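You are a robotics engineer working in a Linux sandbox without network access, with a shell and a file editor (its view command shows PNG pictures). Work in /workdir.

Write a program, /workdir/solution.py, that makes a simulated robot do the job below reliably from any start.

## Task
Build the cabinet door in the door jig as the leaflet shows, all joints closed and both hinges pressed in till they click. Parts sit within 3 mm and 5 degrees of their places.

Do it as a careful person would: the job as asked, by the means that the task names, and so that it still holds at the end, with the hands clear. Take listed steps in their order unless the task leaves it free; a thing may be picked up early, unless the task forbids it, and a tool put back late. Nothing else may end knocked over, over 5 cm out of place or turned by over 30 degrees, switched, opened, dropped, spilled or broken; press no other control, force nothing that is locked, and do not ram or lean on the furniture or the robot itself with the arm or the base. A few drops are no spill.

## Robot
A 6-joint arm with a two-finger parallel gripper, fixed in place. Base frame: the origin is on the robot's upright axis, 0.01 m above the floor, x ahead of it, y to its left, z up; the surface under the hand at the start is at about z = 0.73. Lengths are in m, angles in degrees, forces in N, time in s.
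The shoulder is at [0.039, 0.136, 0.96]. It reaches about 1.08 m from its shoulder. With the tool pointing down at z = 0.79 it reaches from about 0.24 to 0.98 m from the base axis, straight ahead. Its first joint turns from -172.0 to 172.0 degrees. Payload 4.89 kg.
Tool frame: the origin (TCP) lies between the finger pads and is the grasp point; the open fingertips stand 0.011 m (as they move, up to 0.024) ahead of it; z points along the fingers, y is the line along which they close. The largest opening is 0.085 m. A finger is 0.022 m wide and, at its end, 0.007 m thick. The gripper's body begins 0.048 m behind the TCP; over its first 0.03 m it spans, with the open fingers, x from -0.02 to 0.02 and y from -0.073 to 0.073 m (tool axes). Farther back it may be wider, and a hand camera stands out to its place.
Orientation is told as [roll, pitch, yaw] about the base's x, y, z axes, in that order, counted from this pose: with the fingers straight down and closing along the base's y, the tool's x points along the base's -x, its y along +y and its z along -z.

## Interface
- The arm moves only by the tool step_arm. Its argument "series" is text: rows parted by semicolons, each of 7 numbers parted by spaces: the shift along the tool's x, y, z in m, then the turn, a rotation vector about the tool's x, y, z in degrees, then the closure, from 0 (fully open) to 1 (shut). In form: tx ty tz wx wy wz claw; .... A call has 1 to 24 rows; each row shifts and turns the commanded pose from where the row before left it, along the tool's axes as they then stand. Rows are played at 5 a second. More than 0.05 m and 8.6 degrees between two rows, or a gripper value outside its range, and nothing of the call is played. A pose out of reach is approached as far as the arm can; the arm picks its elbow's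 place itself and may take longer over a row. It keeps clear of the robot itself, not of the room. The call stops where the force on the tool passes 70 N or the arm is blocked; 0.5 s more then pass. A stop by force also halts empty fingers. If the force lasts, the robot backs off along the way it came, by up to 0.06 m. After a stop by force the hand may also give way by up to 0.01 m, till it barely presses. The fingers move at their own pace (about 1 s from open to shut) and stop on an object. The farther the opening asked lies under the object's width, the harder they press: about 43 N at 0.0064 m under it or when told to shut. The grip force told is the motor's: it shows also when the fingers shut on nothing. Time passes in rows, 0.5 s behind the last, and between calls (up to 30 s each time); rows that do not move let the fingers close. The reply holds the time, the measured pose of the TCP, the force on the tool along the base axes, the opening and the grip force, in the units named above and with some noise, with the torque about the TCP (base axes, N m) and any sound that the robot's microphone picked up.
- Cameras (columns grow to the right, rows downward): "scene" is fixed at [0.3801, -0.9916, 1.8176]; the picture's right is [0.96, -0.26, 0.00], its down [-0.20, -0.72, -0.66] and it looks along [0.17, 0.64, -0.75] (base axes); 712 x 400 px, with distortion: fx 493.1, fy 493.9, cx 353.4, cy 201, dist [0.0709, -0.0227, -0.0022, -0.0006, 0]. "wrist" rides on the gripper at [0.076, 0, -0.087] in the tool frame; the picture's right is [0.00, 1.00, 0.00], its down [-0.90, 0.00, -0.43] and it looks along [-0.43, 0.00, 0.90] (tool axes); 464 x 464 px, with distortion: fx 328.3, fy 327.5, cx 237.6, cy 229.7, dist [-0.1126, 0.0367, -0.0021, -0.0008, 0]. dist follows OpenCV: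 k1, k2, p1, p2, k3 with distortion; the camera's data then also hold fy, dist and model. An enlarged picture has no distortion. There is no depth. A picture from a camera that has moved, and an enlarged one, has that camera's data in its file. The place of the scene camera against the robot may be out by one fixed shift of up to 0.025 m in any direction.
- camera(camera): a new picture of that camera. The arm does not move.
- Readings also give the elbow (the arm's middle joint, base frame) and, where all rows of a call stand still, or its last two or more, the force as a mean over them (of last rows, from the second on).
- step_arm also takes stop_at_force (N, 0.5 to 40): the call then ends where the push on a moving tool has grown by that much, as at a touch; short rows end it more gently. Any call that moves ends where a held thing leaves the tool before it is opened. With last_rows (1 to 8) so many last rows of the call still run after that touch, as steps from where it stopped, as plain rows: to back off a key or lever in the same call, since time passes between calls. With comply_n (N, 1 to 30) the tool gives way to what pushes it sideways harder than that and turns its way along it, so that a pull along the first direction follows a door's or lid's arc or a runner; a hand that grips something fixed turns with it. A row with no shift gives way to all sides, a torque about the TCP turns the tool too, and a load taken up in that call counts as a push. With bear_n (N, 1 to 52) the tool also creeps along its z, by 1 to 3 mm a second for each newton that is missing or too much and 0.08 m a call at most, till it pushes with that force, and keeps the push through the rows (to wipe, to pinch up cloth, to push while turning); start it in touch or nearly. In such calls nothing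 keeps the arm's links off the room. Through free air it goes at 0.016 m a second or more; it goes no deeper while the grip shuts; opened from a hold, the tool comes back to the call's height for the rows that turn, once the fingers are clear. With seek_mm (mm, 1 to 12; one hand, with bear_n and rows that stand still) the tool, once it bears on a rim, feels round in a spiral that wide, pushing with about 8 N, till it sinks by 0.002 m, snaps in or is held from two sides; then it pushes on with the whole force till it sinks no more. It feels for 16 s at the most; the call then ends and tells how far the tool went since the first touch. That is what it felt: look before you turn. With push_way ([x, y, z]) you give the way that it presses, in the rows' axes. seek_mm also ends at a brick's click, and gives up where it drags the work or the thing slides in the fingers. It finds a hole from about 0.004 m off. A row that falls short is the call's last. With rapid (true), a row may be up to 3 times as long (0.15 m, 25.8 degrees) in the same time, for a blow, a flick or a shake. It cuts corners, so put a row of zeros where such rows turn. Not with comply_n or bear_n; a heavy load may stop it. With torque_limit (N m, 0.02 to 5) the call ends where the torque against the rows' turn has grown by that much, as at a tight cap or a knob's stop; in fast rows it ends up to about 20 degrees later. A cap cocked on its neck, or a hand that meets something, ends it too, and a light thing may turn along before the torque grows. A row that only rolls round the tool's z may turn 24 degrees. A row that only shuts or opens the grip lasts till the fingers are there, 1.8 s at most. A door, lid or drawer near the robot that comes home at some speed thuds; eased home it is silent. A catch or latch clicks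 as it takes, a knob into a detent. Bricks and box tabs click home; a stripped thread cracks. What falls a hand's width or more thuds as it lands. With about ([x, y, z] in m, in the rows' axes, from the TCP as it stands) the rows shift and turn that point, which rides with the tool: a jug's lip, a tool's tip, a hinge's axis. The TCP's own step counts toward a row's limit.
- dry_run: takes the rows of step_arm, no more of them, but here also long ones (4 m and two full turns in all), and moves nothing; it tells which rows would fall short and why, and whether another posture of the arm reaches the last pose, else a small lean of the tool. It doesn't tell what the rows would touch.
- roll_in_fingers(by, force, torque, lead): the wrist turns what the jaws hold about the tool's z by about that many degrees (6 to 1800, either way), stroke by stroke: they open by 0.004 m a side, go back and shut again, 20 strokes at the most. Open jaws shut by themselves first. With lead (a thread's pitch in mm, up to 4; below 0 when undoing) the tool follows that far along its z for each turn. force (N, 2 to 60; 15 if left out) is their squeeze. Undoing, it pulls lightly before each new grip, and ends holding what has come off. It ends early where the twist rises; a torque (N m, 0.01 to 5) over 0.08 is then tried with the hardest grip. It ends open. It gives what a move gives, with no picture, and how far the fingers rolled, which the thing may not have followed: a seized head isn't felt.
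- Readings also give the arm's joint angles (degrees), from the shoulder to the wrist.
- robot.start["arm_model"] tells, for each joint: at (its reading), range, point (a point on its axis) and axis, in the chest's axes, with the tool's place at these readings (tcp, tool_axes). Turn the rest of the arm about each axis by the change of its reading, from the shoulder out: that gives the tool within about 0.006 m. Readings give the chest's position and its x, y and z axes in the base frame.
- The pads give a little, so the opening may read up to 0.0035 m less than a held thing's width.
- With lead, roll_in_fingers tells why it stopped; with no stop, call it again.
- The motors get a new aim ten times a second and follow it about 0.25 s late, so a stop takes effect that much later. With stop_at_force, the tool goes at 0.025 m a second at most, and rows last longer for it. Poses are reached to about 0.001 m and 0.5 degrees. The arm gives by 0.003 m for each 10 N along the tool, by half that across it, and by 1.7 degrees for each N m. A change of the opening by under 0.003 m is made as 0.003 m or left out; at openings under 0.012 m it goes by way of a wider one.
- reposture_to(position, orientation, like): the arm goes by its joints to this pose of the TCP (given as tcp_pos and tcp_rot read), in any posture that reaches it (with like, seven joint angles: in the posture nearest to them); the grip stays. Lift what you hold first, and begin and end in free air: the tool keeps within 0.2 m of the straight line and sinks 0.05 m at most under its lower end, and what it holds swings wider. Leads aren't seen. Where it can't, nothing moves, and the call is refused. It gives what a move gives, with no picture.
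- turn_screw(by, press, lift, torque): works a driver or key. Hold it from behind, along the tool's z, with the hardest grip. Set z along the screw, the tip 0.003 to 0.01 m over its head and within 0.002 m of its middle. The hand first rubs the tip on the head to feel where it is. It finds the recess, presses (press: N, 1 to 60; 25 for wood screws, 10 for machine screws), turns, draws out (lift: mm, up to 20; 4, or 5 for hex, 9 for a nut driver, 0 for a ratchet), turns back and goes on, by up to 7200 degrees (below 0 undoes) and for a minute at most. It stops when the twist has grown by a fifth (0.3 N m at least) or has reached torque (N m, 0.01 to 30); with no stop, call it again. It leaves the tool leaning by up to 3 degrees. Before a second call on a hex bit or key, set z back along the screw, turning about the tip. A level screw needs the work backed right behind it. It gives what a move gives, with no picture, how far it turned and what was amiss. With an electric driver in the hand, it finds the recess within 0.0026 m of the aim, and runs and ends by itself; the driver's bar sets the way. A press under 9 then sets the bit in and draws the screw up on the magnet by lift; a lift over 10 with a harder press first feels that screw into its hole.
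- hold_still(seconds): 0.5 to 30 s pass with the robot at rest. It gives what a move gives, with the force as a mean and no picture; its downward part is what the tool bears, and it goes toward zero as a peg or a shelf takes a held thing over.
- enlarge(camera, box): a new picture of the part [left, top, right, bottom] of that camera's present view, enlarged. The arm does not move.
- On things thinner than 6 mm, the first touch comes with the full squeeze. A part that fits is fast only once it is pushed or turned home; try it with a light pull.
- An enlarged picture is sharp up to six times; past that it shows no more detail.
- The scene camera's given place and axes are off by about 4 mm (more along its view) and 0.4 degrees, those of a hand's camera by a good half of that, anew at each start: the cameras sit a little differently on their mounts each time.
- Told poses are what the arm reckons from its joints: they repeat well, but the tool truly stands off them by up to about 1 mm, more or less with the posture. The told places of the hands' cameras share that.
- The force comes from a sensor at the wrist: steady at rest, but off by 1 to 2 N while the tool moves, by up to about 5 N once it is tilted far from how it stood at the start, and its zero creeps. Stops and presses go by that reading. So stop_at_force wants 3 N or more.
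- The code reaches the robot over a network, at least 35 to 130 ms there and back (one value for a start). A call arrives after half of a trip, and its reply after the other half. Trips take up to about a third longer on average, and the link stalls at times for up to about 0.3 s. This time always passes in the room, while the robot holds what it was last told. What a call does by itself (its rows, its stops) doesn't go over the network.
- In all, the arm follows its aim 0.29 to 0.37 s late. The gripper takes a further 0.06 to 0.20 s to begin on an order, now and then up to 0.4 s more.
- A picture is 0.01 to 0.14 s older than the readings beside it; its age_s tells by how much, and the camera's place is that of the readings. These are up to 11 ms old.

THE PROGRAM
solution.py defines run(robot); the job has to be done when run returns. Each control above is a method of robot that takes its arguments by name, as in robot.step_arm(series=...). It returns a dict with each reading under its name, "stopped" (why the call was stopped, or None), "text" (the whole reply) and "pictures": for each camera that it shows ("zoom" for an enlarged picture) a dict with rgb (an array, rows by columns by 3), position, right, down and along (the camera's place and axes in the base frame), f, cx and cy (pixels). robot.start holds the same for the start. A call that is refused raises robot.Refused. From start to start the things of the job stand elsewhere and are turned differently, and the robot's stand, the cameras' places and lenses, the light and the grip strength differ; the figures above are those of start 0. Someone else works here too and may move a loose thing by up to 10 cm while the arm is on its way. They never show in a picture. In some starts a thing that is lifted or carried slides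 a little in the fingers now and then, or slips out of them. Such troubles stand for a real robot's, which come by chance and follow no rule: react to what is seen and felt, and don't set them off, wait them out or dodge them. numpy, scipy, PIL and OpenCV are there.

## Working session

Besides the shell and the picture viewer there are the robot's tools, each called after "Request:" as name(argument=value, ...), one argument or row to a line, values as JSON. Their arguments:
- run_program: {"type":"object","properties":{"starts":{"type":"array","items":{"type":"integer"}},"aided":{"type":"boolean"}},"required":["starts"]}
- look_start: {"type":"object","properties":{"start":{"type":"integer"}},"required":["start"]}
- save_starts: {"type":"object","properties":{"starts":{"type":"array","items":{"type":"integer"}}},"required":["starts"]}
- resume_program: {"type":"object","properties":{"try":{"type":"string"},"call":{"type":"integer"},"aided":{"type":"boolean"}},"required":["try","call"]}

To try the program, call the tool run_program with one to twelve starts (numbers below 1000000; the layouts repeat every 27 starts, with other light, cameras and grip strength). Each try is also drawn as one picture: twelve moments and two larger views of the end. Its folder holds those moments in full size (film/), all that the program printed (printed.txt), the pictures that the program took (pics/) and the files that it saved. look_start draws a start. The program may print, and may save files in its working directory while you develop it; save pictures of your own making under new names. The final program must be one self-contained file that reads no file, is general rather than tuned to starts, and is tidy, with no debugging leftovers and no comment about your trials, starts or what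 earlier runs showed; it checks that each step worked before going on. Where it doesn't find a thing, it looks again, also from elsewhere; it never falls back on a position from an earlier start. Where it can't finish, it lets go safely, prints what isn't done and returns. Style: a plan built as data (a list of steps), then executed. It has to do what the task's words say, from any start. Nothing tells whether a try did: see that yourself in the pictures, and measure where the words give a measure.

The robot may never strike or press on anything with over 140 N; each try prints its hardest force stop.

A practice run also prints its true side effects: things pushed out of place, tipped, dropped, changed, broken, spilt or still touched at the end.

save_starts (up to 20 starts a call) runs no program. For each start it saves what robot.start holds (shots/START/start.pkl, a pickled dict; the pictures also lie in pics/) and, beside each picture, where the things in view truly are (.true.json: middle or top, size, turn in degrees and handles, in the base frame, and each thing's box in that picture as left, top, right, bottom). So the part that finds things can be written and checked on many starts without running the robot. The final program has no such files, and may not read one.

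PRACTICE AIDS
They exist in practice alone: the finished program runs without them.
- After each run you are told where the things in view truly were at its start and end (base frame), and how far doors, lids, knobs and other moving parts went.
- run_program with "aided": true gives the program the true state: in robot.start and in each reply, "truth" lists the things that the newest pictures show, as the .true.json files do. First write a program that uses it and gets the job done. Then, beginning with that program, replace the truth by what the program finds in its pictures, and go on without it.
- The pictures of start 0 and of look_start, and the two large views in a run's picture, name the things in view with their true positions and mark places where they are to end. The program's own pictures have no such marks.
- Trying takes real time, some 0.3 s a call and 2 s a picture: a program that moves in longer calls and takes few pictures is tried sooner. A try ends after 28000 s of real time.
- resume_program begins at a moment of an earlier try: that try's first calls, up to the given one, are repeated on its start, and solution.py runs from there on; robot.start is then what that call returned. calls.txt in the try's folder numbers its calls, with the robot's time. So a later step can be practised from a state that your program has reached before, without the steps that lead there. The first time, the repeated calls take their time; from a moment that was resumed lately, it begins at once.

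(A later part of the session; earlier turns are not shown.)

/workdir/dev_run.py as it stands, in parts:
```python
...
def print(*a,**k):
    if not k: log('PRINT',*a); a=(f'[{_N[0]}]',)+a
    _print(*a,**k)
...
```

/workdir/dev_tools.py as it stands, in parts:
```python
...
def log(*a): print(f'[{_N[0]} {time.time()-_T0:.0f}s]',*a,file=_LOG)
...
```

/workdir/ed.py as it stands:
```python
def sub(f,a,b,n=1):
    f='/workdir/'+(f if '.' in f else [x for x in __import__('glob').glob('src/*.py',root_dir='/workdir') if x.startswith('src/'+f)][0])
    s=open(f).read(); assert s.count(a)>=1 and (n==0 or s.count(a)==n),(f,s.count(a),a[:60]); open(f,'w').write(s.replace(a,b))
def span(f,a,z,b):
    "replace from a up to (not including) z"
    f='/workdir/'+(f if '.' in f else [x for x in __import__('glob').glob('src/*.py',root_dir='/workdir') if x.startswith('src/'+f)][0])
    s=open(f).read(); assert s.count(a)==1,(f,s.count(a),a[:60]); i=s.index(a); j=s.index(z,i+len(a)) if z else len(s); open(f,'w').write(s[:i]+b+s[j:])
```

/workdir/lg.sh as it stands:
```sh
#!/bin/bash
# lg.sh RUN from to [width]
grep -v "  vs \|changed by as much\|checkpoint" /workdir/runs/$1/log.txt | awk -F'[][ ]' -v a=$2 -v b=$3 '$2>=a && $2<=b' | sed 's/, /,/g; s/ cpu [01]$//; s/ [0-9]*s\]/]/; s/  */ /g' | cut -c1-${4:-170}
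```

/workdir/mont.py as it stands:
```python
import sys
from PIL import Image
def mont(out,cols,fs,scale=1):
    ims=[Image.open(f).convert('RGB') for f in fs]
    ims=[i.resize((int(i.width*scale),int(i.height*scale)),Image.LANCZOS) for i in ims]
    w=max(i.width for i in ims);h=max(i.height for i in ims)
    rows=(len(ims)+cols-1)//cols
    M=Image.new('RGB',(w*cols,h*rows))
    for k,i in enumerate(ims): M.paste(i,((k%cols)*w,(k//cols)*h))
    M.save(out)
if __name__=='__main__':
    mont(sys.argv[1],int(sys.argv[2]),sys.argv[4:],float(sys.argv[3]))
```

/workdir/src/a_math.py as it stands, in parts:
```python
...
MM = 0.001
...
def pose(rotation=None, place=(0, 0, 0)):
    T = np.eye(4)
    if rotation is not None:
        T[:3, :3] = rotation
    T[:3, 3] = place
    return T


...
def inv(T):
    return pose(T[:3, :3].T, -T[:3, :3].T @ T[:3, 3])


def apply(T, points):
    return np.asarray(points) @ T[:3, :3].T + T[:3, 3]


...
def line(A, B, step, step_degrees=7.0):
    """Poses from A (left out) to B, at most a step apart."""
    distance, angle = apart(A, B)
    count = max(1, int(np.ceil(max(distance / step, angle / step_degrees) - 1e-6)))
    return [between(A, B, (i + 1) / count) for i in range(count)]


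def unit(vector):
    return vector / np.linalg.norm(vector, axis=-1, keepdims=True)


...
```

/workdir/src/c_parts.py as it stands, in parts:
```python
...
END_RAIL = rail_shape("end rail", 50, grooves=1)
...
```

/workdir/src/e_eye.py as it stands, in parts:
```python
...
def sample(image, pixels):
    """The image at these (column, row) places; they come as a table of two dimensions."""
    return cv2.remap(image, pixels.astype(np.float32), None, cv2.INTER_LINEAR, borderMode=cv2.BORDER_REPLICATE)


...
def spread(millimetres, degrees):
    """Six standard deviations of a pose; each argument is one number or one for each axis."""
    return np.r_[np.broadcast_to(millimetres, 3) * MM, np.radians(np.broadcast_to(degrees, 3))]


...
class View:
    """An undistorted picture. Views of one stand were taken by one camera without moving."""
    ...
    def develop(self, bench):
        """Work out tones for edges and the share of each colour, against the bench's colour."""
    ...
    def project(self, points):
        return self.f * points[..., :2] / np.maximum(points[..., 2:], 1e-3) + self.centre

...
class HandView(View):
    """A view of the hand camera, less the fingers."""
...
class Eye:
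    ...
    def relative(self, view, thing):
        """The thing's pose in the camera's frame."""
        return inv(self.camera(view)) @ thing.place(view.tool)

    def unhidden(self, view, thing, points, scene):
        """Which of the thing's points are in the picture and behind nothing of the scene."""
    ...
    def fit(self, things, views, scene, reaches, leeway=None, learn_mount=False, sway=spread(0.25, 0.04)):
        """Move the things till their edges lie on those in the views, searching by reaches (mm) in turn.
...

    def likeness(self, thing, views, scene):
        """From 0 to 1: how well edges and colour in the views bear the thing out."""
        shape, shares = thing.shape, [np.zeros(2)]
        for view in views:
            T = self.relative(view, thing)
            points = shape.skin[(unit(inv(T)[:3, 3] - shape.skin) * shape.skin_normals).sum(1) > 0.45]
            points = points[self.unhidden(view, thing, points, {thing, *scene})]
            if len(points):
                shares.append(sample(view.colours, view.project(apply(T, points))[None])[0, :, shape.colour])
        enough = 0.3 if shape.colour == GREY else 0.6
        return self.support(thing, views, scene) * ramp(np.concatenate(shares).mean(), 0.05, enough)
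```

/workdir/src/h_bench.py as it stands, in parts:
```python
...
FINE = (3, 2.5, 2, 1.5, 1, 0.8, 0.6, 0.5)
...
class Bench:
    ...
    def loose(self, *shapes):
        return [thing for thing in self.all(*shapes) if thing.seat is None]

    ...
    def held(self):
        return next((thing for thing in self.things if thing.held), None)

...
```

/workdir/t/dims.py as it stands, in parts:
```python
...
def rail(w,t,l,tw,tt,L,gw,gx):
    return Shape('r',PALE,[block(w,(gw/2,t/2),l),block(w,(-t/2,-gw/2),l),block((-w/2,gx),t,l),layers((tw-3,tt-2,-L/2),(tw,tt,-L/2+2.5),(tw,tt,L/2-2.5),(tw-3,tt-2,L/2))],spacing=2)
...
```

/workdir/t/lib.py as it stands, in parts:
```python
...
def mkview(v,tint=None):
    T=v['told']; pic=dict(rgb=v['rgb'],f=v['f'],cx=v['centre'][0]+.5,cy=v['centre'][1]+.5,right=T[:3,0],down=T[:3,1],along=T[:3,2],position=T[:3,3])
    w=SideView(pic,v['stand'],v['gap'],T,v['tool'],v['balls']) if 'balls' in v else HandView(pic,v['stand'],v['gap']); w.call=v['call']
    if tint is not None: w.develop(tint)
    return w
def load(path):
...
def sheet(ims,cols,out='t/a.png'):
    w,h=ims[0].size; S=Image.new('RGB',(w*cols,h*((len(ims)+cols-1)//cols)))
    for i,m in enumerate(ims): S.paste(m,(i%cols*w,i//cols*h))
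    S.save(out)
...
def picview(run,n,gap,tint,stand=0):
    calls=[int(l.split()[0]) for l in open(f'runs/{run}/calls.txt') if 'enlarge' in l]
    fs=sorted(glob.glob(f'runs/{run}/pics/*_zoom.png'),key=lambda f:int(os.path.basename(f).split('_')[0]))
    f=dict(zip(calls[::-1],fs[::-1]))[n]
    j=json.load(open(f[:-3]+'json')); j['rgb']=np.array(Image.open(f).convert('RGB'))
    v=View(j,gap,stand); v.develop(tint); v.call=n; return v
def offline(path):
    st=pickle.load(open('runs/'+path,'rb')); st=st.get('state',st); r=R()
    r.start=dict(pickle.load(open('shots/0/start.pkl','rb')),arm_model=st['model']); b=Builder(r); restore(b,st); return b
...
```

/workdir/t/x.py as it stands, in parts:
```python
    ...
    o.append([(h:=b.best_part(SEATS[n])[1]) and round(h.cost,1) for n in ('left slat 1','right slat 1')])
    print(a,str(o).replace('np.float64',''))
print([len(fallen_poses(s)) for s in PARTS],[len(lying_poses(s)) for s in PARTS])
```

View /workdir/t/a.png

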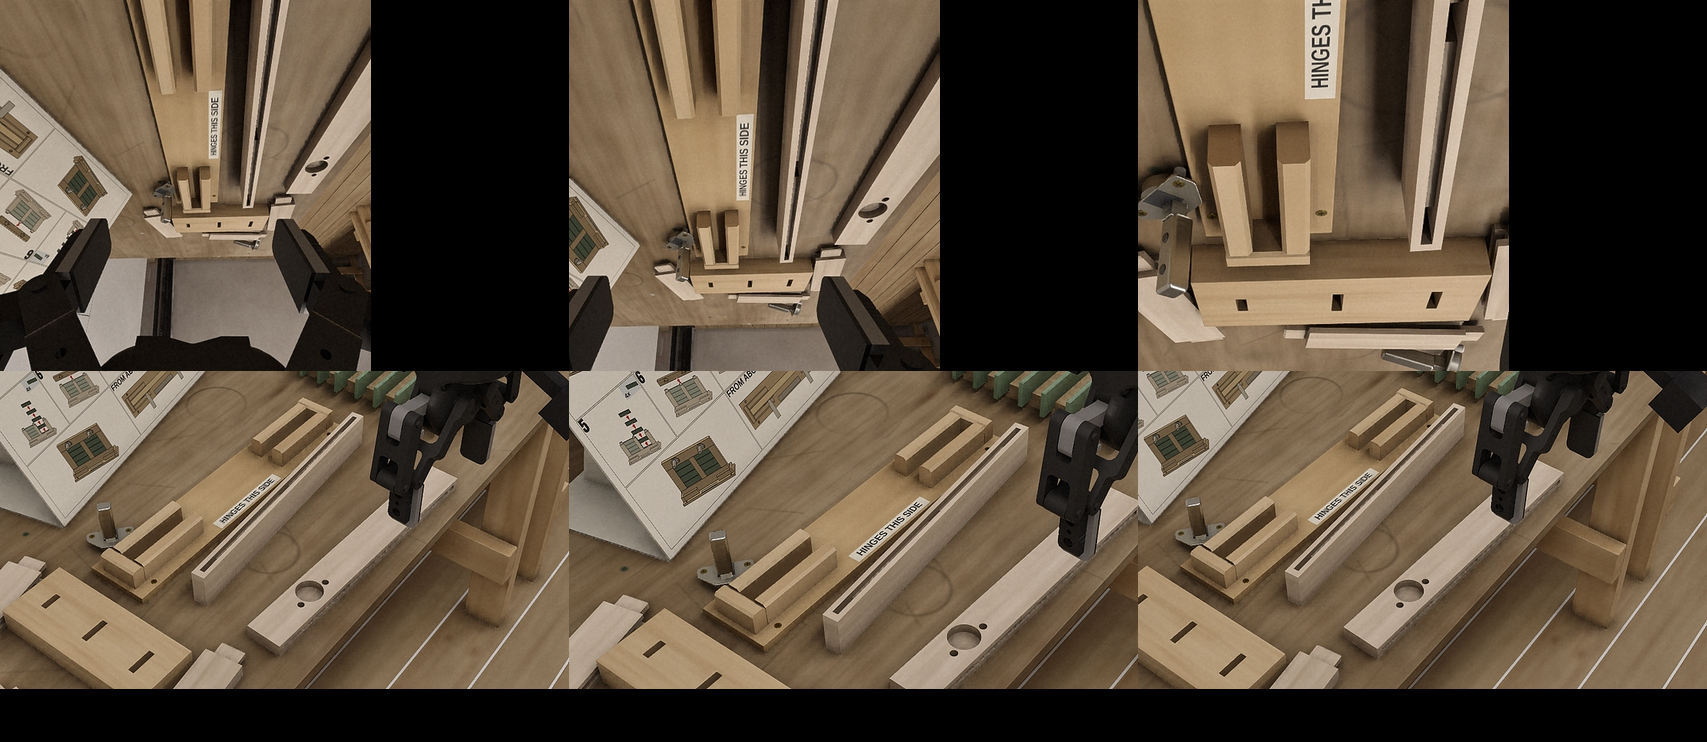

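View /workdir/runs/025_start2/v0489.jpg

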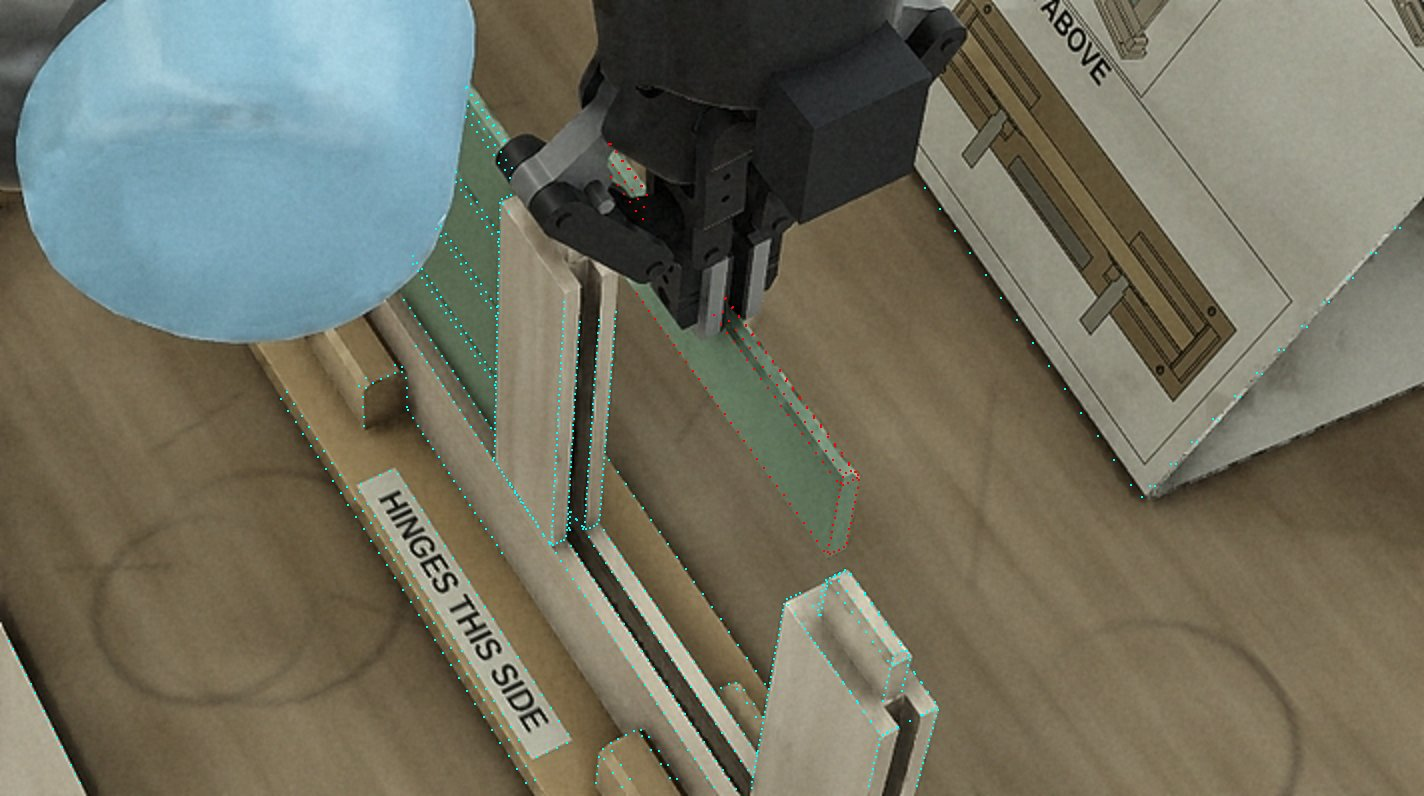

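```bash
cd /workdir && ./lg.sh 025_start2 56 80 200; ./lg.sh 025_start2 156 247 200; ls runs/025_start2/pics | grep png | tr '\n' ' ' | cut -c1-2200; sed -n 208,222p runs/025_start2/calls.txt
```

```text
[56] survey None [-0.3,0.8,-2.8] [0.05,0.14,0.01] 0.7322 [771.3,-251.4,744.2] [0.0,0.01,-94.57] side [-8.1,4.0,-9.4] [-0.32,0.06,0.18] cpu 45
[56] STEP fit the plain stile t=107
[56] next_move center rail seat=None cost 0.0 grip [0.0,-17.1,-16.3] [-35.18,-35.18,-84.92] open 58 cpu 2
[62] refresh center rail [909.7,-218.7,741.1] [-87.32,25.45,-25.41] [-1.3,0.3,-0.9]
[62] next_move center rail seat=None cost 0.0 grip [0.0,-17.1,-16.3] [-35.18,-35.18,-84.92] open 58 cpu 2
[69] take gap 40.1/40.0
[72] held center rail [-0.1,0.1,1.2] [-0.16,0.05,0.24] 0.73/0.87 err [-0.7,0.7,-0.1] 
[74] feed False [710.6,161.1,759.1] [-35.08,-131.06,-14.98] F [2.5 2.2 1.8] T [-0.2 0.35 0.34]
[76] put_down [695.0,170.0,741.7] [-80.93,-46.72,46.72]
[76] next_move plain stile seat=True cost 0.0 grip [30.0,0.0,27.3] [0.0,180.0,0.0] open 37
[156] door [0.1,0.3,-1.1] [-0.13,0.04,0.03] side [0.1 0.2 0.2] [[-0.3,0.1,0.1]]
[156] true center rail [-0.5,0.6,122.8] -94.0 180
[156] inspect center rail None None
[156] STEP fit the left rail t=276
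[156] next_move end rail seat=True cost 0.4 grip [0.0,-16.6,-14.4] [-80.18,80.18,61.52] open 68
[163] refresh end rail [857.5,201.8,741.2] [66.76,73.55,73.68] [-0.5,0.8,-0.8]
[163] next_move end rail seat=True cost 1.0 grip [0.0,-16.0,15.2] [-100.84,-100.84,-41.77] open 68
[169] take gap 50.0/50.0
[176] door [0.2,0.0,-0.0] [-0.08,0.04,-0.03] side [ 0.1 0.2 -0. ] [[-0.8,0.2,0.1],[-0.8,0.2,0.0]]
[176] held end rail [-0.2,-0.3,-0.1] [0.02,0.2,0.12] 0.92/0.85 err [-0.7,0.2,-1.3] 
[185] door [-0.2,0.0,-0.3] [-0.01,0.02,0.01] side [0.2 0.3 0. ] [[-0.1,0.4,0.5],[-0.8,0.1,0.1]]
[185] held end rail [-0.2,-0.1,0.1] [0.02,0.12,-0.28] 0.94/0.82 err [-1.3,1.2,-0.3] 
[191] door [-0.0,-0.2,0.0] [-0.11,0.05,-0.02] side [ 0.1 0.2 -0.1] [[-0.7,0.1,0.1],[-0.9,0.1,-0.0]]
[191] held end rail [-0.0,0.1,-0.0] [-0.02,0.07,0.2] 0.96/0.85 err [-0.4,0.6,-1.2] 
[198] door [-0.0,-0.1,0.7] [-0.08,0.01,-0.01] side [0. 0.2 0.1] [[-0.5,0.0,0.1],[-0.6,0.1,0.1]]
[198] held end rail [-0.0,-0.0,0.1] [0.0,0.03,-0.06] 0.95/0.81 err [-0.2,0.6,-0.1] 
[198] line_up goal [-0.3,-0.3,1.1] [-0.09,0.09,0.1] at [-0.6,-0.2,27.7] [-0.33,0.17,0.04] cpu 2
[199] feed False [768.8,-80.5,880.7] [164.62,-6.61,68.02] F [-0.8 -2.1 0.9] T [ 0.2 -0.08 0.27]
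[200] lower True [-170.7,-0.2,121.8] [-0.03,0.39,0.15] [2.3,-0.8,0.4] cpu 2
[208] door [0.1,-0.0,-0.4] [-0.06,0.02,0.03] side [0.1 0.1 0.1] [[-0.2,-0.0,0.2],[-0.7,0.1,-0.0]]
[208] true end rail [-170.1,1.1,122.8] -94.0 180
[208] inspect left rail None None
[208] STEP fit the right rail t=346
[208] next_move end rail seat=True cost 0.8 grip [0.0,16.0,55.2] [100.84,-100.84,41.77] open 68
[214] refresh end rail [852.7,-95.1,748.5] [-89.58,19.6,-0.31] [-0.3,0.9,-0.5]
[214] next_move end rail seat=True cost 4.4 grip [0.0,21.1,-14.4] [80.18,80.18,-61.52] open 58
[220] take gap 50.0/50.0
[228] door [-0.3,-0.3,-0.2] [-0.02,0.05,0.0] side [ 0.1 0. -0. ] [[-0.7,0.1,0.0],[-0.0,0.0,0.0],[-0.7,-0.0,0.0]]
[228] held end rail [0.1,0.5,0.4] [-0.12,0.08,-0.62] 0.97/0.86 err [-1.4,0.6,-1.1] 
[238] door [-0.2,0.1,-0.1] [-0.03,0.11,-0.02] side [ 0.1 -0. -0.3] [[-0.6,0.1,0.0],[-0.0,0.0,0.0],[-1.4,0.3,0.1]]
[238] held end rail [-0.0,-0.3,-0.0] [-0.04,-0.01,0.11] 0.95/0.83 err [-0.3,0.1,-0.7] 
[238] line_up goal [0.8,-0.5,-0.5] [0.08,-0.14,0.09] at [1.0,-0.8,26.1] [0.14,0.06,0.37] cpu 2
[239] feed False [737.2,-418.5,851.1] [3.33,105.26,-2.5] F [ 1.5 -3.2 2.8] T [0.13 0.34 0.45]
[240] lower True [168.9,0.6,121.8] [0.01,-0.07,-179.74] [2.7,1.8,3.1] cpu 2
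[247] door [-0.3,0.0,-0.2] [0.01,0.07,-0.03] side [0.1 0. 0. ] [[-0.6,0.1,-0.0],[-0.0,-0.0,-0.0],[-0.2,-0.4,-0.1]]
[247] true end rail [-170.1,1.1,122.8] -94.0 180
[247] true end rail [169.0,1.1,122.8] -94.0 180
[247] inspect right rail None None
[247] STEP fit the left slat 1 t=400
000_scene.png 000_wrist.png 002_zoom.png 005_zoom.png 007_zoom.png 010_zoom.png 012_zoom.png 014_zoom.png 017_zoom.png 020_zoom.png 022_zoom.png 025_zoom.png 027_zoom.png 030_zoom.png 034_zoom.png 036_zoom.png 039_zoom.png 041_zoom.png 044_zoom.png 046_zoom.png 049_zoom.png 050_zoom.png 051_zoom.png 053_zoom.png 054_zoom.png 055_zoom.png 059_zoom.png 060_zoom.png 061_zoom.png 064_zoom.png 065_zoom.png 066_zoom.png 067_zoom.png 068_zoom.png 071_zoom.png 072_zoom.png 074_zoom.png 075_zoom.png 079_zoom.png 087_zoom.png 088_zoom.png 096_zoom.png 099_zoom.png 1000_zoom.png 1001_zoom.png 1002_zoom.png 1003_zoom.png 1004_zoom.png 1008_zoom.png 1009_zoom.png 1010_zoom.png 1011_zoom.png 1012_zoom.png 1013_zoom.png 1018_zoom.png 1019_zoom.png 101_zoom.png 1020_zoom.png 1021_zoom.png 1022_zoom.png 1023_zoom.png 1027_zoom.png 1028_zoom.png 1029_zoom.png 1030_zoom.png 1031_zoom.png 1032_zoom.png 1036_zoom.png 1037_zoom.png 1038_zoom.png 1039_zoom.png 1040_zoom.png 1041_zoom.png 1044_zoom.png 1045_zoom.png 1046_zoom.png 1047_zoom.png 1048_zoom.png 1049_zoom.png 1058_zoom.png 1060_zoom.png 1062_zoom.png 1064_zoom.png 1066_zoom.png 1068_zoom.png 1069_zoom.png 1071_zoom.png 1072_zoom.png 1075_zoom.png 1090_zoom.png 1091_zoom.png 1092_zoom.png 1095_zoom.png 1097_zoom.png 1099_zoom.png 1102_zoom.png 1104_zoom.png 1106_zoom.png 1107_zoom.png 1109_zoom.png 110_zoom.png 1110_zoom.png 1112_zoom.png 111_zoom.png 1125_zoom.png 1126_zoom.png 1127_zoom.png 1128_zoom.png 1129_zoom.png 112_zoom.png 1130_zoom.png 1131_zoom.png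 1135_zoom.png 1136_zoom.png 1137_zoom.png 1138_zoom.png 1139_zoom.png 113_zoom.png 1140_zoom.png 1141_zoom.png 1145_zoom.png 1146_zoom.png 1147_zoom.png 1148_zoom.png 1149_zoom.png 114_zoom.png 1150_zoom.png 1151_zoom.png 1155_zoom.png 1156_zoom.png 1157_zoom.png 1158_zoom.png 1159_zoom.png 115_zoom.png 1160_zoom.png 1161_zoom.png 1165_zoom.png 1166_zoom.png 1167_zoom.png 1168_zoom.png 1169_zoom.png 1170_zoom.png 1171_zoom.png 1175_zoom.png 1176_zoom.png 1177_zoom.png 1178_zoom.png 1179_zoom.png 1180_zoom.png 1181_zoom.png 1185_zoom.png 1186_zoom.png 1187_zoom.png 1188_zoom.png 1189_zoom.png 1190_zoom.png 1191_zoom.png 1196_zoom.png 1197_zoom.png 1198_zoom.png 1199_zoo
208 346.7 s enlarge
209 349.9 s step_arm
210 350.0 s enlarge
211 350.1 s enlarge
212 355.2 s step_arm
213 355.3 s enlarge
214 355.4 s enlarge
215 359.3 s step_arm
216 359.4 s enlarge
217 360.4 s step_arm
218 363.1 s step_arm
219 365.2 s step_arm
220 368.4 s step_arm
221 374.0 s step_arm
222 375.8 s step_arm
```

```bash
cd /workdir && cat > pc.py <<'EOF'
# pc.py RUN cols scale call call ... -> t/a.png montage of the pictures taken by these calls
import sys,glob,subprocess,re
run=sys.argv[1]
calls=[int(l.split()[0]) for l in open(f'runs/{run}/calls.txt') if 'enlarge' in l]
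pics=sorted(glob.glob(f'runs/{run}/pics/*_zoom.png'),key=lambda p:int(re.findall(r'(\d+)_zoom',p)[0]))
m=dict(zip(calls[len(calls)-len(pics):],pics)); want=[]
for a in sys.argv[4:]:
    r=[int(x) for x in a.split('-')]; want+=[c for c in range(r[0],r[-1]+1) if c in m]
print(want,len(calls),len(pics)); subprocess.run(['python3','mont.py','t/a.png',sys.argv[2],sys.argv[3]]+[m[c] for c in want])
EOF
python3 pc.py 025_start2 4 0.9 209-216; cp t/a.png t/b.png; python3 pc.py 025_start7 5 0.8 58-66
```

```text
[210, 211, 213, 214, 216] 699 699
[59, 60, 62, 63, 66] 82 82
```

View /workdir/t/b.png

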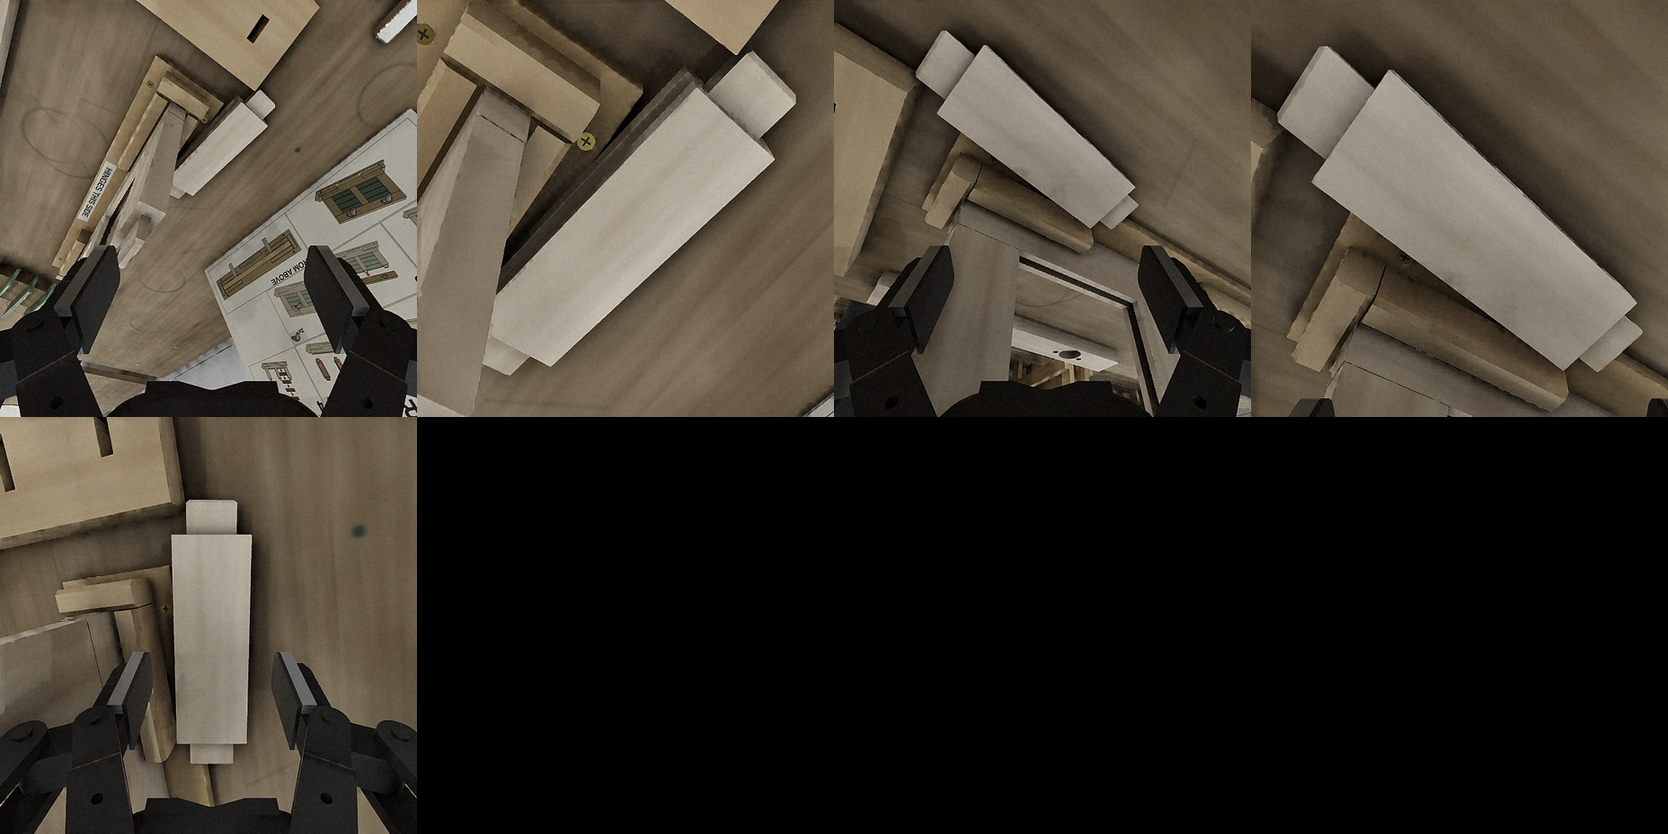

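View /workdir/t/a.png

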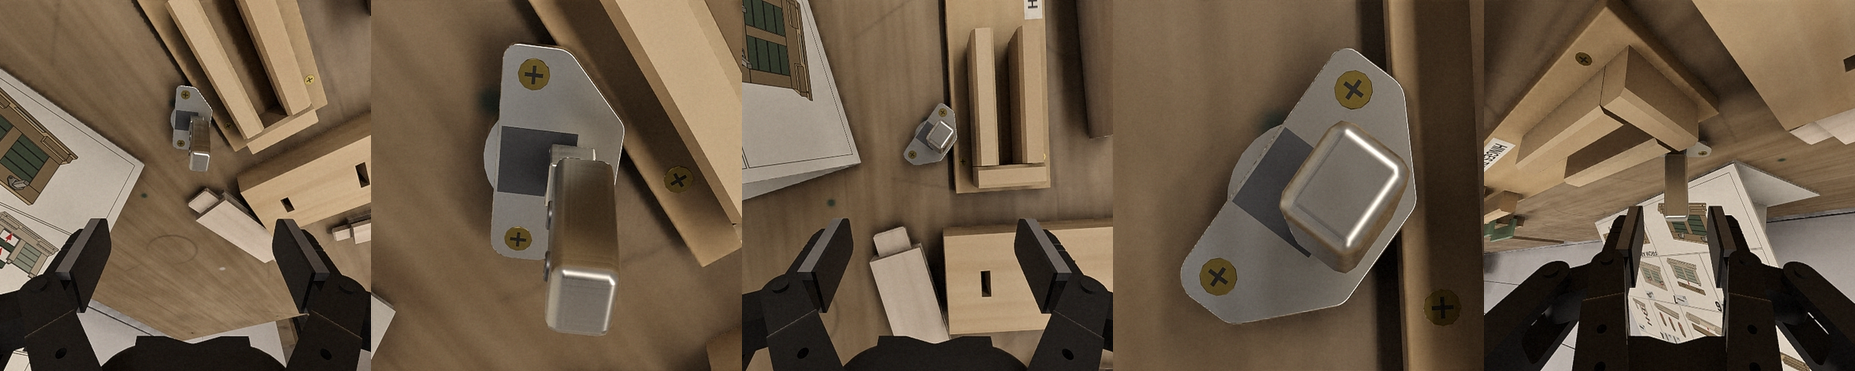

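```bash
cd /workdir && cat t/lib.py; cat runs/025_start2/pics/210_zoom.json 2>/dev/null || ls runs/025_start2/pics | sed -n 200,210p
```

```text
import pickle,glob,sys,time,os
os.chdir('/workdir')
exec(compile(''.join(open(f).read() for f in sorted(glob.glob('src/*.py'))),'solution.py','exec'))
exec(open('dev_tools.py').read().replace("open('log.txt','w',buffering=1)","sys.stdout"))
np.set_printoptions(precision=3,suppress=True,linewidth=170)
class R: pass
def mkview(v,tint=None):
    T=v['told']; pic=dict(rgb=v['rgb'],f=v['f'],cx=v['centre'][0]+.5,cy=v['centre'][1]+.5,right=T[:3,0],down=T[:3,1],along=T[:3,2],position=T[:3,3])
    w=SideView(pic,v['stand'],v['gap'],T,v['tool'],v['balls']) if 'balls' in v else HandView(pic,v['stand'],v['gap']); w.call=v['call']
    if tint is not None: w.develop(tint)
    return w
def load(path):
    d=pickle.load(open(path,'rb')); r=R(); r.start=d['start']
    V=[mkview(v) for v in d['views']]
    b=Bench(r); b.tint=np.median(np.vstack([v.rgb[v.clear][::7] for v in V[4:8]]),0)
    for v in V: v.develop(b.tint)
    _TRUTH.clear()
    _TRUTH.update(d['truth'] if 'truth' in d else {(t['name'],tuple(t['centre'])):t for v in d['views'] for t in v['truth']})
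    _TRUTH.update({(t['name'],tuple(t['centre'])):t for t in d['start'].get('truth',[])})
    return b,V,d
def err(t):
    n={'slat':'door slat','leaflet':'door leaflet','row of slats':'slat block'}.get(t.shape.name,t.shape.name); c=[x for x in _TRUTH.values() if x['name']==n]
    return min([np.linalg.norm(t.middle-x['centre']) for x in c],default=0)*1e3
def sheet(ims,cols,out='t/a.png'):
    w,h=ims[0].size; S=Image.new('RGB',(w*cols,h*((len(ims)+cols-1)//cols)))
    for i,m in enumerate(ims): S.paste(m,(i%cols*w,i//cols*h))
    S.save(out)
import json
def picview(run,n,gap,tint,stand=0):
    calls=[int(l.split()[0]) for l in open(f'runs/{run}/calls.txt') if 'enlarge' in l]
    fs=sorted(glob.glob(f'runs/{run}/pics/*_zoom.png'),key=lambda f:int(os.path.basename(f).split('_')[0]))
    f=dict(zip(calls[::-1],fs[::-1]))[n]
    j=json.load(open(f[:-3]+'json')); j['rgb']=np.array(Image.open(f).convert('RGB'))
    v=View(j,gap,stand); v.develop(tint); v.call=n; return v
def offline(path):
    st=pickle.load(open('runs/'+path,'rb')); st=st.get('state',st); r=R()
    r.start=dict(pickle.load(open('shots/0/start.pkl','rb')),arm_model=st['model']); b=Builder(r); restore(b,st); return b
Eye.fit=_fit
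{"position": [0.762, -0.0789, 1.0227], "right": [-0.0825, -0.9966, 0.0049], "down": [-0.9409, 0.0762, -0.3301], "along": [0.3286, -0.0318, -0.9439], "f": 300.2, "cx": 237.0, "cy": 227.8, "age_s": 0.048}
```

```bash
cd /workdir && python3 - <<'EOF'
s=open('t/lib.py').read()
s=s.replace("v=View(j,gap,stand); v.develop(tint)","v=HandView(j,stand,gap); v.develop(tint)")
s+='''
import re
def unfmt(s):
    a,b=re.findall(r'\\[([^\\]]*)\\]',s)[:2]
    return pose(Rotation.from_rotvec(eval(b),degrees=True).as_matrix(),np.array(eval(a))/1e3)
def ck_before(run,n): return run+'/ck%d.pkl'%max(c for c in [int(re.findall(r'ck(\\d+)',f)[0]) for f in glob.glob(f'runs/{run}/ck*.pkl')] if c<=n)
def looks_before(run,n,stands,tint,gap=0.0851):
    L=[(int(l.split()[0]),'enlarge' in l) for l in open(f'runs/{run}/calls.txt') if l[0].isdigit()]; L=[x for x in L if x[0]<=n]; out=[]; k=0; prev=False
    for c,e in L[::-1]:
        if e and not prev: k+=1
        if k>stands: break
        if e: out.append(picview(run,c,gap,tint,k))
        prev=e
    return out[::-1]
'''
open('t/lib.py','w').write(s)
EOF
cat > t/g.py <<'EOF'
exec(open('/workdir/t/lib.py').read())
ys=np.arange(-7,7.1,.5)
for run in sorted(os.path.basename(p) for p in glob.glob('runs/02[45]_*')):
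    for l in open(f'runs/{run}/log.txt'):
        if 'refresh end rail' in l:
            n=int(l[1:].split()[0]); b=offline(ck_before(run,n)); T=unfmt(l.split('end rail')[1])
            t=min(b.loose(END_RAIL),key=lambda t:np.linalg.norm(t.middle-T[:3,3])); t.pose=T; V=looks_before(run,n,2,b.tint); o=[]
            for side in (1,-1):
                grid=np.array([[(side*25,y,z) for y in ys] for z in range(-60,61,3)])*MM
                for v in V:
                    Tr=b.eye.relative(v,t); seen=b.eye.unhidden(v,t,grid[:,14],[x for x in b.things if x is not t])
                    if inv(Tr)[0,3]*side>.025 and seen.sum()>8:
                        px=v.project(apply(Tr,grid[seen])); w=np.linalg.norm(px[:,0]-px[:,-1],axis=1).mean()
                        al=unit(px[-1,14]-px[0,14]); w=np.abs(np.cross(px[:,0]-px[:,-1],al)).mean()
                        p=np.log(sample(v.tones,px)[...,0]+.05).mean(0); r=p-np.polyval(np.polyfit(ys,p,1),ys)
                        o.append(f'{side:+d} w{w:.0f} {r.std():.3f}')
            print(run,n,o)
EOF
python3 t/g.py 2>&1 | grep -v Deprec
```

```text
  al=unit(px[-1,14]-px[0,14]); w=np.abs(np.cross(px[:,0]-px[:,-1],al)).mean()
024_start0 143 ['+1 w16 0.256', '+1 w22 0.267', '-1 w15 0.036', '-1 w22 0.035']
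024_start0 185 ['+1 w6 0.342', '+1 w10 0.265', '-1 w16 0.019', '-1 w23 0.018']
024_start11 64 ['+1 w16 0.292', '+1 w22 0.290', '-1 w14 0.030', '-1 w22 0.026']
024_start11 108 ['+1 w16 0.224', '+1 w22 0.245', '-1 w4 0.033', '-1 w7 0.034']
024_start11 210 ['+1 w16 0.396', '+1 w22 0.378', '-1 w14 0.055', '-1 w21 0.048']
024_start11 248 ['+1 w10 0.196', '+1 w13 0.194', '-1 w16 0.054', '-1 w22 0.036']
024_start4 62 ['+1 w17 0.294', '+1 w22 0.300', '-1 w16 0.016', '-1 w22 0.016']
024_start4 83 ['-1 w16 0.119', '-1 w21 0.125']
024_start9 163 ['+1 w9 0.378', '+1 w13 0.273', '-1 w15 0.023', '-1 w22 0.018']
024_start9 213 ['-1 w16 0.005', '-1 w24 0.004', '-1 w24 0.003', '-1 w38 0.003']
025_start1 63 ['+1 w17 0.277', '+1 w24 0.267', '-1 w14 0.015', '-1 w20 0.016']
025_start1 181 ['+1 w14 0.337', '+1 w21 0.260', '-1 w16 0.052', '-1 w22 0.035']
025_start1 238 ['+1 w13 0.393', '+1 w20 0.301', '-1 w15 0.031', '-1 w22 0.025']
025_start2 119 ['+1 w17 0.136', '+1 w27 0.132', '-1 w4 0.036', '-1 w5 0.020']
025_start2 163 ['+1 w15 0.411', '+1 w22 0.374', '-1 w16 0.051', '-1 w22 0.043']
025_start2 214 ['+1 w1 0.008', '+1 w2 0.007', '-1 w6 0.051', '-1 w18 0.090']
025_start3 63 ['+1 w16 0.186', '+1 w22 0.200', '-1 w17 0.068', '-1 w22 0.052']
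025_start3 154 ['+1 w16 0.240', '+1 w22 0.248', '-1 w16 0.034', '-1 w22 0.029']
025_start3 192 ['+1 w8 0.394', '+1 w12 0.293', '-1 w16 0.040', '-1 w22 0.032']
```

```bash
cd /workdir && cat > t/g.py <<'EOF'
exec(open('/workdir/t/lib.py').read())
ys=np.arange(-12,12.1,.25); ims=[]; data=[]
for run in sorted(os.path.basename(p) for p in glob.glob('runs/02[45]_*')):
    for l in open(f'runs/{run}/log.txt'):
        if 'refresh end rail' in l:
            n=int(l[1:].split()[0]); b=offline(ck_before(run,n)); T=unfmt(l.split('end rail')[1])
            t=min(b.loose(END_RAIL),key=lambda t:np.linalg.norm(t.middle-T[:3,3])); t.pose=T; V=looks_before(run,n,2,b.tint); o=[]
            for side in (1,-1):
                grid=np.array([[(side*25,y,z) for y in ys] for z in range(-60,61,1)])*MM; best=None
                for v in V:
                    Tr=b.eye.relative(v,t); seen=b.eye.unhidden(v,t,grid[:,48],[x for x in b.things if x is not t])
                    if inv(Tr)[0,3]*side>.025 and seen.sum()>24:
                        px=v.project(apply(Tr,grid)); al=unit(px[-1,48]-px[0,48]); w=np.abs((px[:,0]-px[:,-1])@(al[::-1]*[1,-1])).mean()*14/24
                        if best is None or w>best[0]: best=(w,sample(v.rgb,px)*seen[:,None,None],np.log(sample(v.tones,px[seen])[...,0]+.05).mean(0))
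                if best:
                    im=Image.new('RGB',(110,240),'white'); im.paste(Image.fromarray(np.uint8(np.clip(best[1]*1.6,0,255))),(0,0)); d=ImageDraw.Draw(im); p=best[2]-best[2][20:-20].mean()
                    d.line([(i,180-60*x) for i,x in enumerate(p)],fill='black'); d.text((0,122),f'{run[2:].replace("start","")} {n} {side:+d} w{best[0]:.0f}',fill='red')
                    for x in (48-14,48+14): d.line([(x,135),(x,240)],fill='blue')
                    ims.append(im)
sheet(ims,13)
EOF
python3 t/g.py
```

```text
(no output)
```

View /workdir/t/a.png

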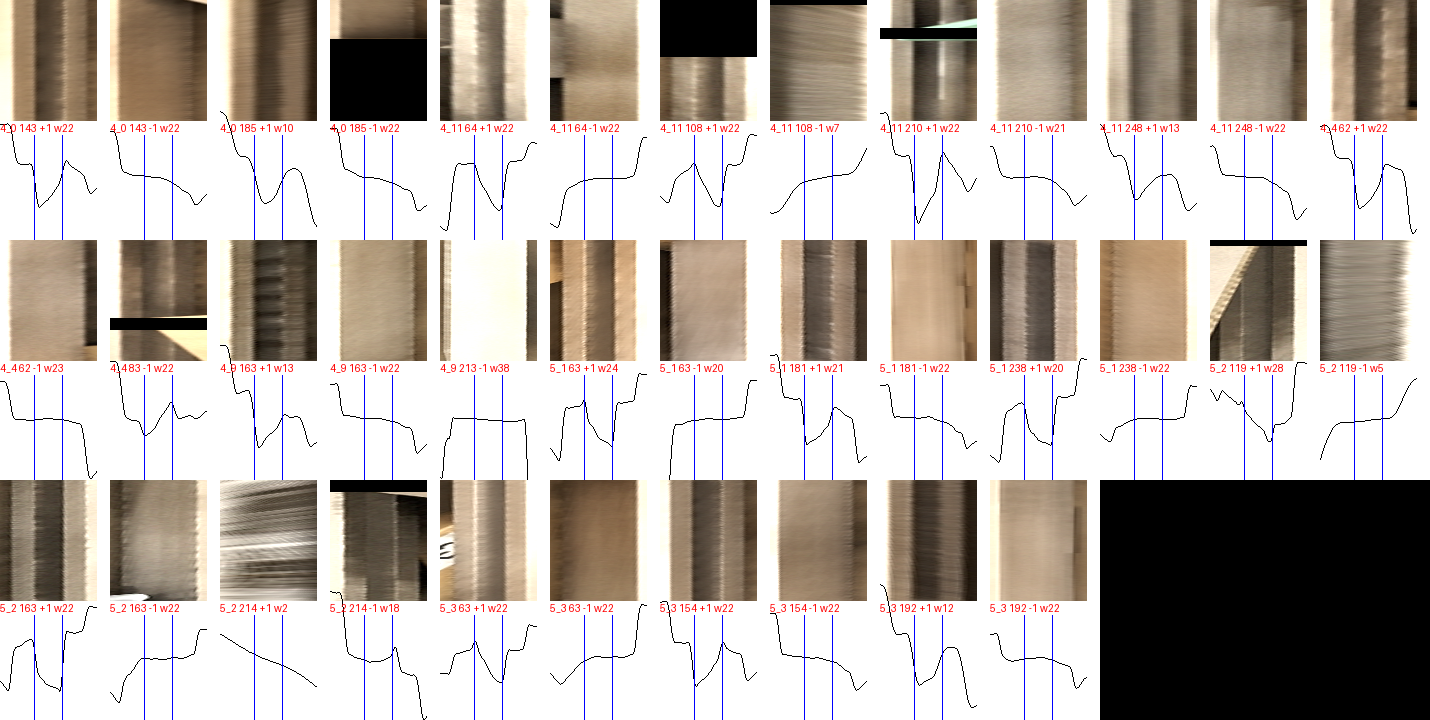

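```bash
cd /workdir && cat > /tmp/e.py <<'EOF'
from ed import *
sub('e','''    def likeness(self, thing, views, scene):''','''    def grooved(self, rail, side, views, scene):
        """From -1 to 1: whether the views show a groove along this side of an end rail. Nil if they hide the side."""
        across = np.arange(-6, 6.1, 0.5)
        grid = np.array([[(side * 25, y, z) for y in across] for z in range(-60, 61, 2)]) * MM
        verdicts, weights = [0], [1]
        for view in views:
            T = self.relative(view, rail)
            eye = inv(T)[:3, 3] - grid.mean((0, 1))
            width = side * unit(eye[:2])[0] * np.ptp(across) * MM * view.f / np.linalg.norm(eye)
            seen = self.unhidden(view, rail, grid.mean(1), set(scene) - {rail})
            if width > 6 and seen.sum() > 10:
                profile = np.median(np.log(sample(view.tones, view.project(apply(T, grid[seen])))[..., 0] + 0.05), axis=0)
                steps = np.std(profile - np.polyval(np.polyfit(across, profile, 3), across))
                verdicts.append(np.clip(np.log(steps / 0.016 + 1e-6), -1, 1))
                weights.append(width - 5)
        return np.average(verdicts, weights=weights)

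    def groove_true(self, rail, views, scene):
        """Above zero where the views show an end rail's groove on the side where it is taken to be."""
        return self.grooved(rail, 1, views, scene) - self.grooved(rail, -1, views, scene)

    def likeness(self, thing, views, scene):''')
EOF
PYTHONPATH=. python3 /tmp/e.py; cat > t/g.py <<'EOF'
exec(open('/workdir/t/lib.py').read())
_std=np.std; S=[]
np.std=lambda x:(S.append(round(float(_std(x)),3)),_std(x))[1]
for run in sorted(os.path.basename(p) for p in glob.glob('runs/02[45]_*')):
    for l in open(f'runs/{run}/log.txt'):
        if 'refresh end rail' in l:
            n=int(l[1:].split()[0]); b=offline(ck_before(run,n)); T=unfmt(l.split('end rail')[1])
            t=min(b.loose(END_RAIL),key=lambda t:np.linalg.norm(t.middle-T[:3,3])); t.pose=T; V=looks_before(run,n,2,b.tint); S.clear()
            print(run,n,[round(b.eye.grooved(t,s,V,b.things),2) for s in (1,-1)],S)
    for f in glob.glob(f'runs/{run}/held*.pkl'):
        d=pickle.load(open(f,'rb')); b=offline(f[5:])
        if b.held.shape is END_RAIL:
            V=[mkview(v,b.side_tint if 'balls' in v else b.tint) for v in d['views']]; S.clear(); t=b.held
            b.eye.fit([t],V,[x for x in b.things if x is not t],FINE,{t:spread(2,1)})
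            print('   held',f[5:],[round(b.eye.grooved(t,s,V,b.things),2) for s in (1,-1)],S)
EOF
python3 t/g.py | sed 's/np.float64//g'
```

```text
024_start0 143 [(0.95), (-0.95)] [0.106, 0.121, 0.004, 0.005]
024_start0 185 [(0.74), (-0.56)] [0.087, 0.005, 0.011]
   held 024_start0/held158.pkl [(0.91), (0.0)] [0.174]
   held 024_start0/held198.pkl [(0.0), (-0.92)] [0.004]
024_start11 64 [(0.95), (-0.83)] [0.083, 0.093, 0.006, 0.007]
024_start11 108 [(0.95), (0.0)] [0.082, 0.1]
024_start11 210 [(0.95), (-0.91)] [0.124, 0.155, 0.007, 0.004]
024_start11 248 [(0.89), (-0.54)] [0.047, 0.053, 0.007, 0.01]
   held 024_start11/held118.pkl [(0.0), (0.0)] []
   held 024_start11/held225.pkl [(0.89), (0.0)] [0.172]
   held 024_start11/held262.pkl [(0.0), (-0.8)] [0.003]
   held 024_start11/held75.pkl [(0.0), (0.0)] []
024_start4 62 [(0.95), (-0.95)] [0.115, 0.131, 0.004, 0.005]
024_start4 83 [(0.0), (0.95)] [0.046, 0.052]
   held 024_start4/held92.pkl [(0.0), (0.0)] []
   held 024_start4/held72.pkl [(0.0), (0.0)] []
024_start9 163 [(0.88), (-0.95)] [0.116, 0.111, 0.004, 0.004]
024_start9 213 [(0.0), (-0.98)] [0.003, 0.002, 0.001, 0.002]
   held 024_start9/held228.pkl [(0.88), (-0.9)] [0.186, 0.006, 0.003, 0.007]
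   held 024_start9/held178.pkl [(0.0), (-0.87)] [0.004]
025_start1 63 [(0.96), (-0.94)] [0.089, 0.094, 0.005, 0.005]
025_start1 181 [(0.95), (-0.51)] [0.138, 0.11, 0.009, 0.009]
025_start1 238 [(0.94), (-0.95)] [0.127, 0.109, 0.005, 0.005]
   held 025_start1/held253.pkl [(0.9), (0.0)] [0.201]
   held 025_start1/held195.pkl [(0.0), (-0.92)] [0.005]
   held 025_start1/held75.pkl [(0.0), (0.0)] []
025_start2 119 [(0.8), (0.0)] [0.026, 0.048]
025_start2 163 [(0.95), (-0.39)] [0.156, 0.153, 0.007, 0.014]
025_start2 214 [(0.0), (0.91)] [0.051]
   held 025_start2/held228.pkl [(0.0), (0.92)] [0.204]
   held 025_start2/held176.pkl [(0.92), (0.0)] [0.248]
025_start3 63 [(0.95), (-0.38)] [0.059, 0.075, 0.008, 0.013]
025_start3 154 [(0.95), (-0.74)] [0.08, 0.093, 0.006, 0.009]
025_start3 192 [(0.84), (-0.95)] [0.119, 0.08, 0.005, 0.005]
   held 025_start3/held207.pkl [(0.0), (-0.86)] [0.003]
   held 025_start3/held169.pkl [(0.89), (0.0)] [0.161]
   held 025_start3/held73.pkl [(0.0), (-0.88)] [0.004]
```

```bash
cd /workdir && ./lg.sh 025_start2 618 1075 230 | grep -v "\] door\|feed\|line_up\|lower False\|true door" | awk '!/held slat/ || /SLID/' | head -70
```

```text
[626] put_down [695.0,170.0,749.3] [-35.0,0.0,0.0]
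[626] PRINT fit the right slat 1: the right slat 1 would not go in
[627] next_move slat seat=True cost 0.5 grip [0.0,0.0,28.0] [0.0,180.0,0.0] open 24
[634] PRINT fit the right slat 1: the slat is not where it was
[645] find_missing [] [('slat',[-1.2,-0.0,0.4])] cpu 2
[645] next_move slat seat=True cost 2.2 grip [0.0,-21.7,0.0] [0.0,127.28,127.28] open 58
[651] refresh slat [696.1,176.1,736.1] [-90.04,0.54,-0.25] [-0.9,0.1,0.1]
[651] next_move slat seat=True cost 2.2 grip [0.0,-21.7,0.0] [0.0,127.28,127.28] open 58
[660] touch_down tip 0.5 F [-0.2 0.5 -0.2]
[662] take gap 39.5/39.5
[802] ! stopped in row 5: the held thing left the tool; the commanded pose is now the measured one [-1.5,0.1,0.3] 0.0
[802] PRINT fit the right slat 1: the slat slipped out of the fingers
[814] find_missing [] [('slat',[-1.1,0.2,0.1])] cpu 2
[814] next_move slat seat=True cost 2.2 grip [0.0,-21.7,0.0] [0.0,127.28,127.28] open 58
[820] refresh slat [695.0,169.4,736.1] [-89.96,0.14,0.43] [-1.0,0.4,0.1]
[820] next_move slat seat=True cost 2.2 grip [0.0,-21.7,0.0] [0.0,127.28,127.28] open 58
[829] touch_down tip 0.8 F [-0.4 0. -0.2]
[831] take gap 39.5/39.5
[832] ! heard: thud | stopped in row 10: the held thing left the tool; the commanded pose is now the measured one [-0.9,-0.7,0.1] 0.0051
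[832] PRINT fit the right slat 1: the arm was stopped on its way (stopped in row 10: the held thing left the tool; the commanded pose is now the measured one)
[833] PRINT fit the right slat 1: the slat slipped out of the fingers
[845] find_missing [] [('slat',[-0.8,0.6,0.5])] cpu 2
[845] next_move slat seat=True cost 2.2 grip [0.0,-21.7,0.0] [0.0,127.28,127.28] open 58
[851] refresh slat [794.6,172.5,736.2] [-87.63,23.52,-23.25] [-0.4,0.5,0.2]
[851] next_move slat seat=True cost 2.2 grip [0.0,-21.7,0.0] [0.0,127.28,127.28] open 58
[860] touch_down tip 0.8 F [-0.4 0.2 -0.4]
[862] take gap 39.5/39.5
[999] ! heard: thud | stopped in row 16: the held thing left the tool; the commanded pose is now the measured one [-0.2,-1.9,0.5] 0.004
[999] PRINT fit the right slat 1: the arm was stopped on its way (stopped in row 16: the held thing left the tool; the commanded pose is now the measured one)
[1000] PRINT fit the right slat 1: the slat slipped out of the fingers
[1012] find_missing [] [('slat',[-1.3,0.9,-0.1])] cpu 2
[1012] next_move slat seat=True cost 2.7 grip [20.0,-21.7,0.0] [0.0,127.28,127.28] open 58
[1018] refresh slat [934.6,-55.0,735.9] [-39.35,-102.59,102.69] [-0.4,1.0,-0.1]
[1018] next_move slat seat=True cost 2.7 grip [20.0,-21.7,0.0] [0.0,127.28,127.28] open 58
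[1027] touch_down tip 0.6 F [ 0. 0.1 -0.4]
[1029] ! stopped in row 7: the held thing left the tool; the commanded pose is now the measured one [-0.1,0.4,-0.7] 0.0181
[1029] take gap 18.1/39.5
[1031] PRINT fit the right slat 1: the slat slipped out of the fingers
[1037] PRINT fit the right slat 1: the slat is not in its seat
[1049] find_missing [] [('slat',[-1.9,-0.9,1.4])] cpu 2
[1049] next_move slat seat=True cost 2.7 grip [20.0,-21.7,0.0] [0.0,127.28,127.28] open 58
[1055] refresh slat [936.6,-54.5,736.1] [-39.28,-102.43,102.96] [-0.4,0.5,0.1]
[1055] next_move slat seat=True cost 2.7 grip [20.0,-21.7,0.0] [0.0,127.28,127.28] open 58
[1064] touch_down tip 0.3 F [-1. 0.1 -0.4]
[1066] take gap 39.5/39.5
```

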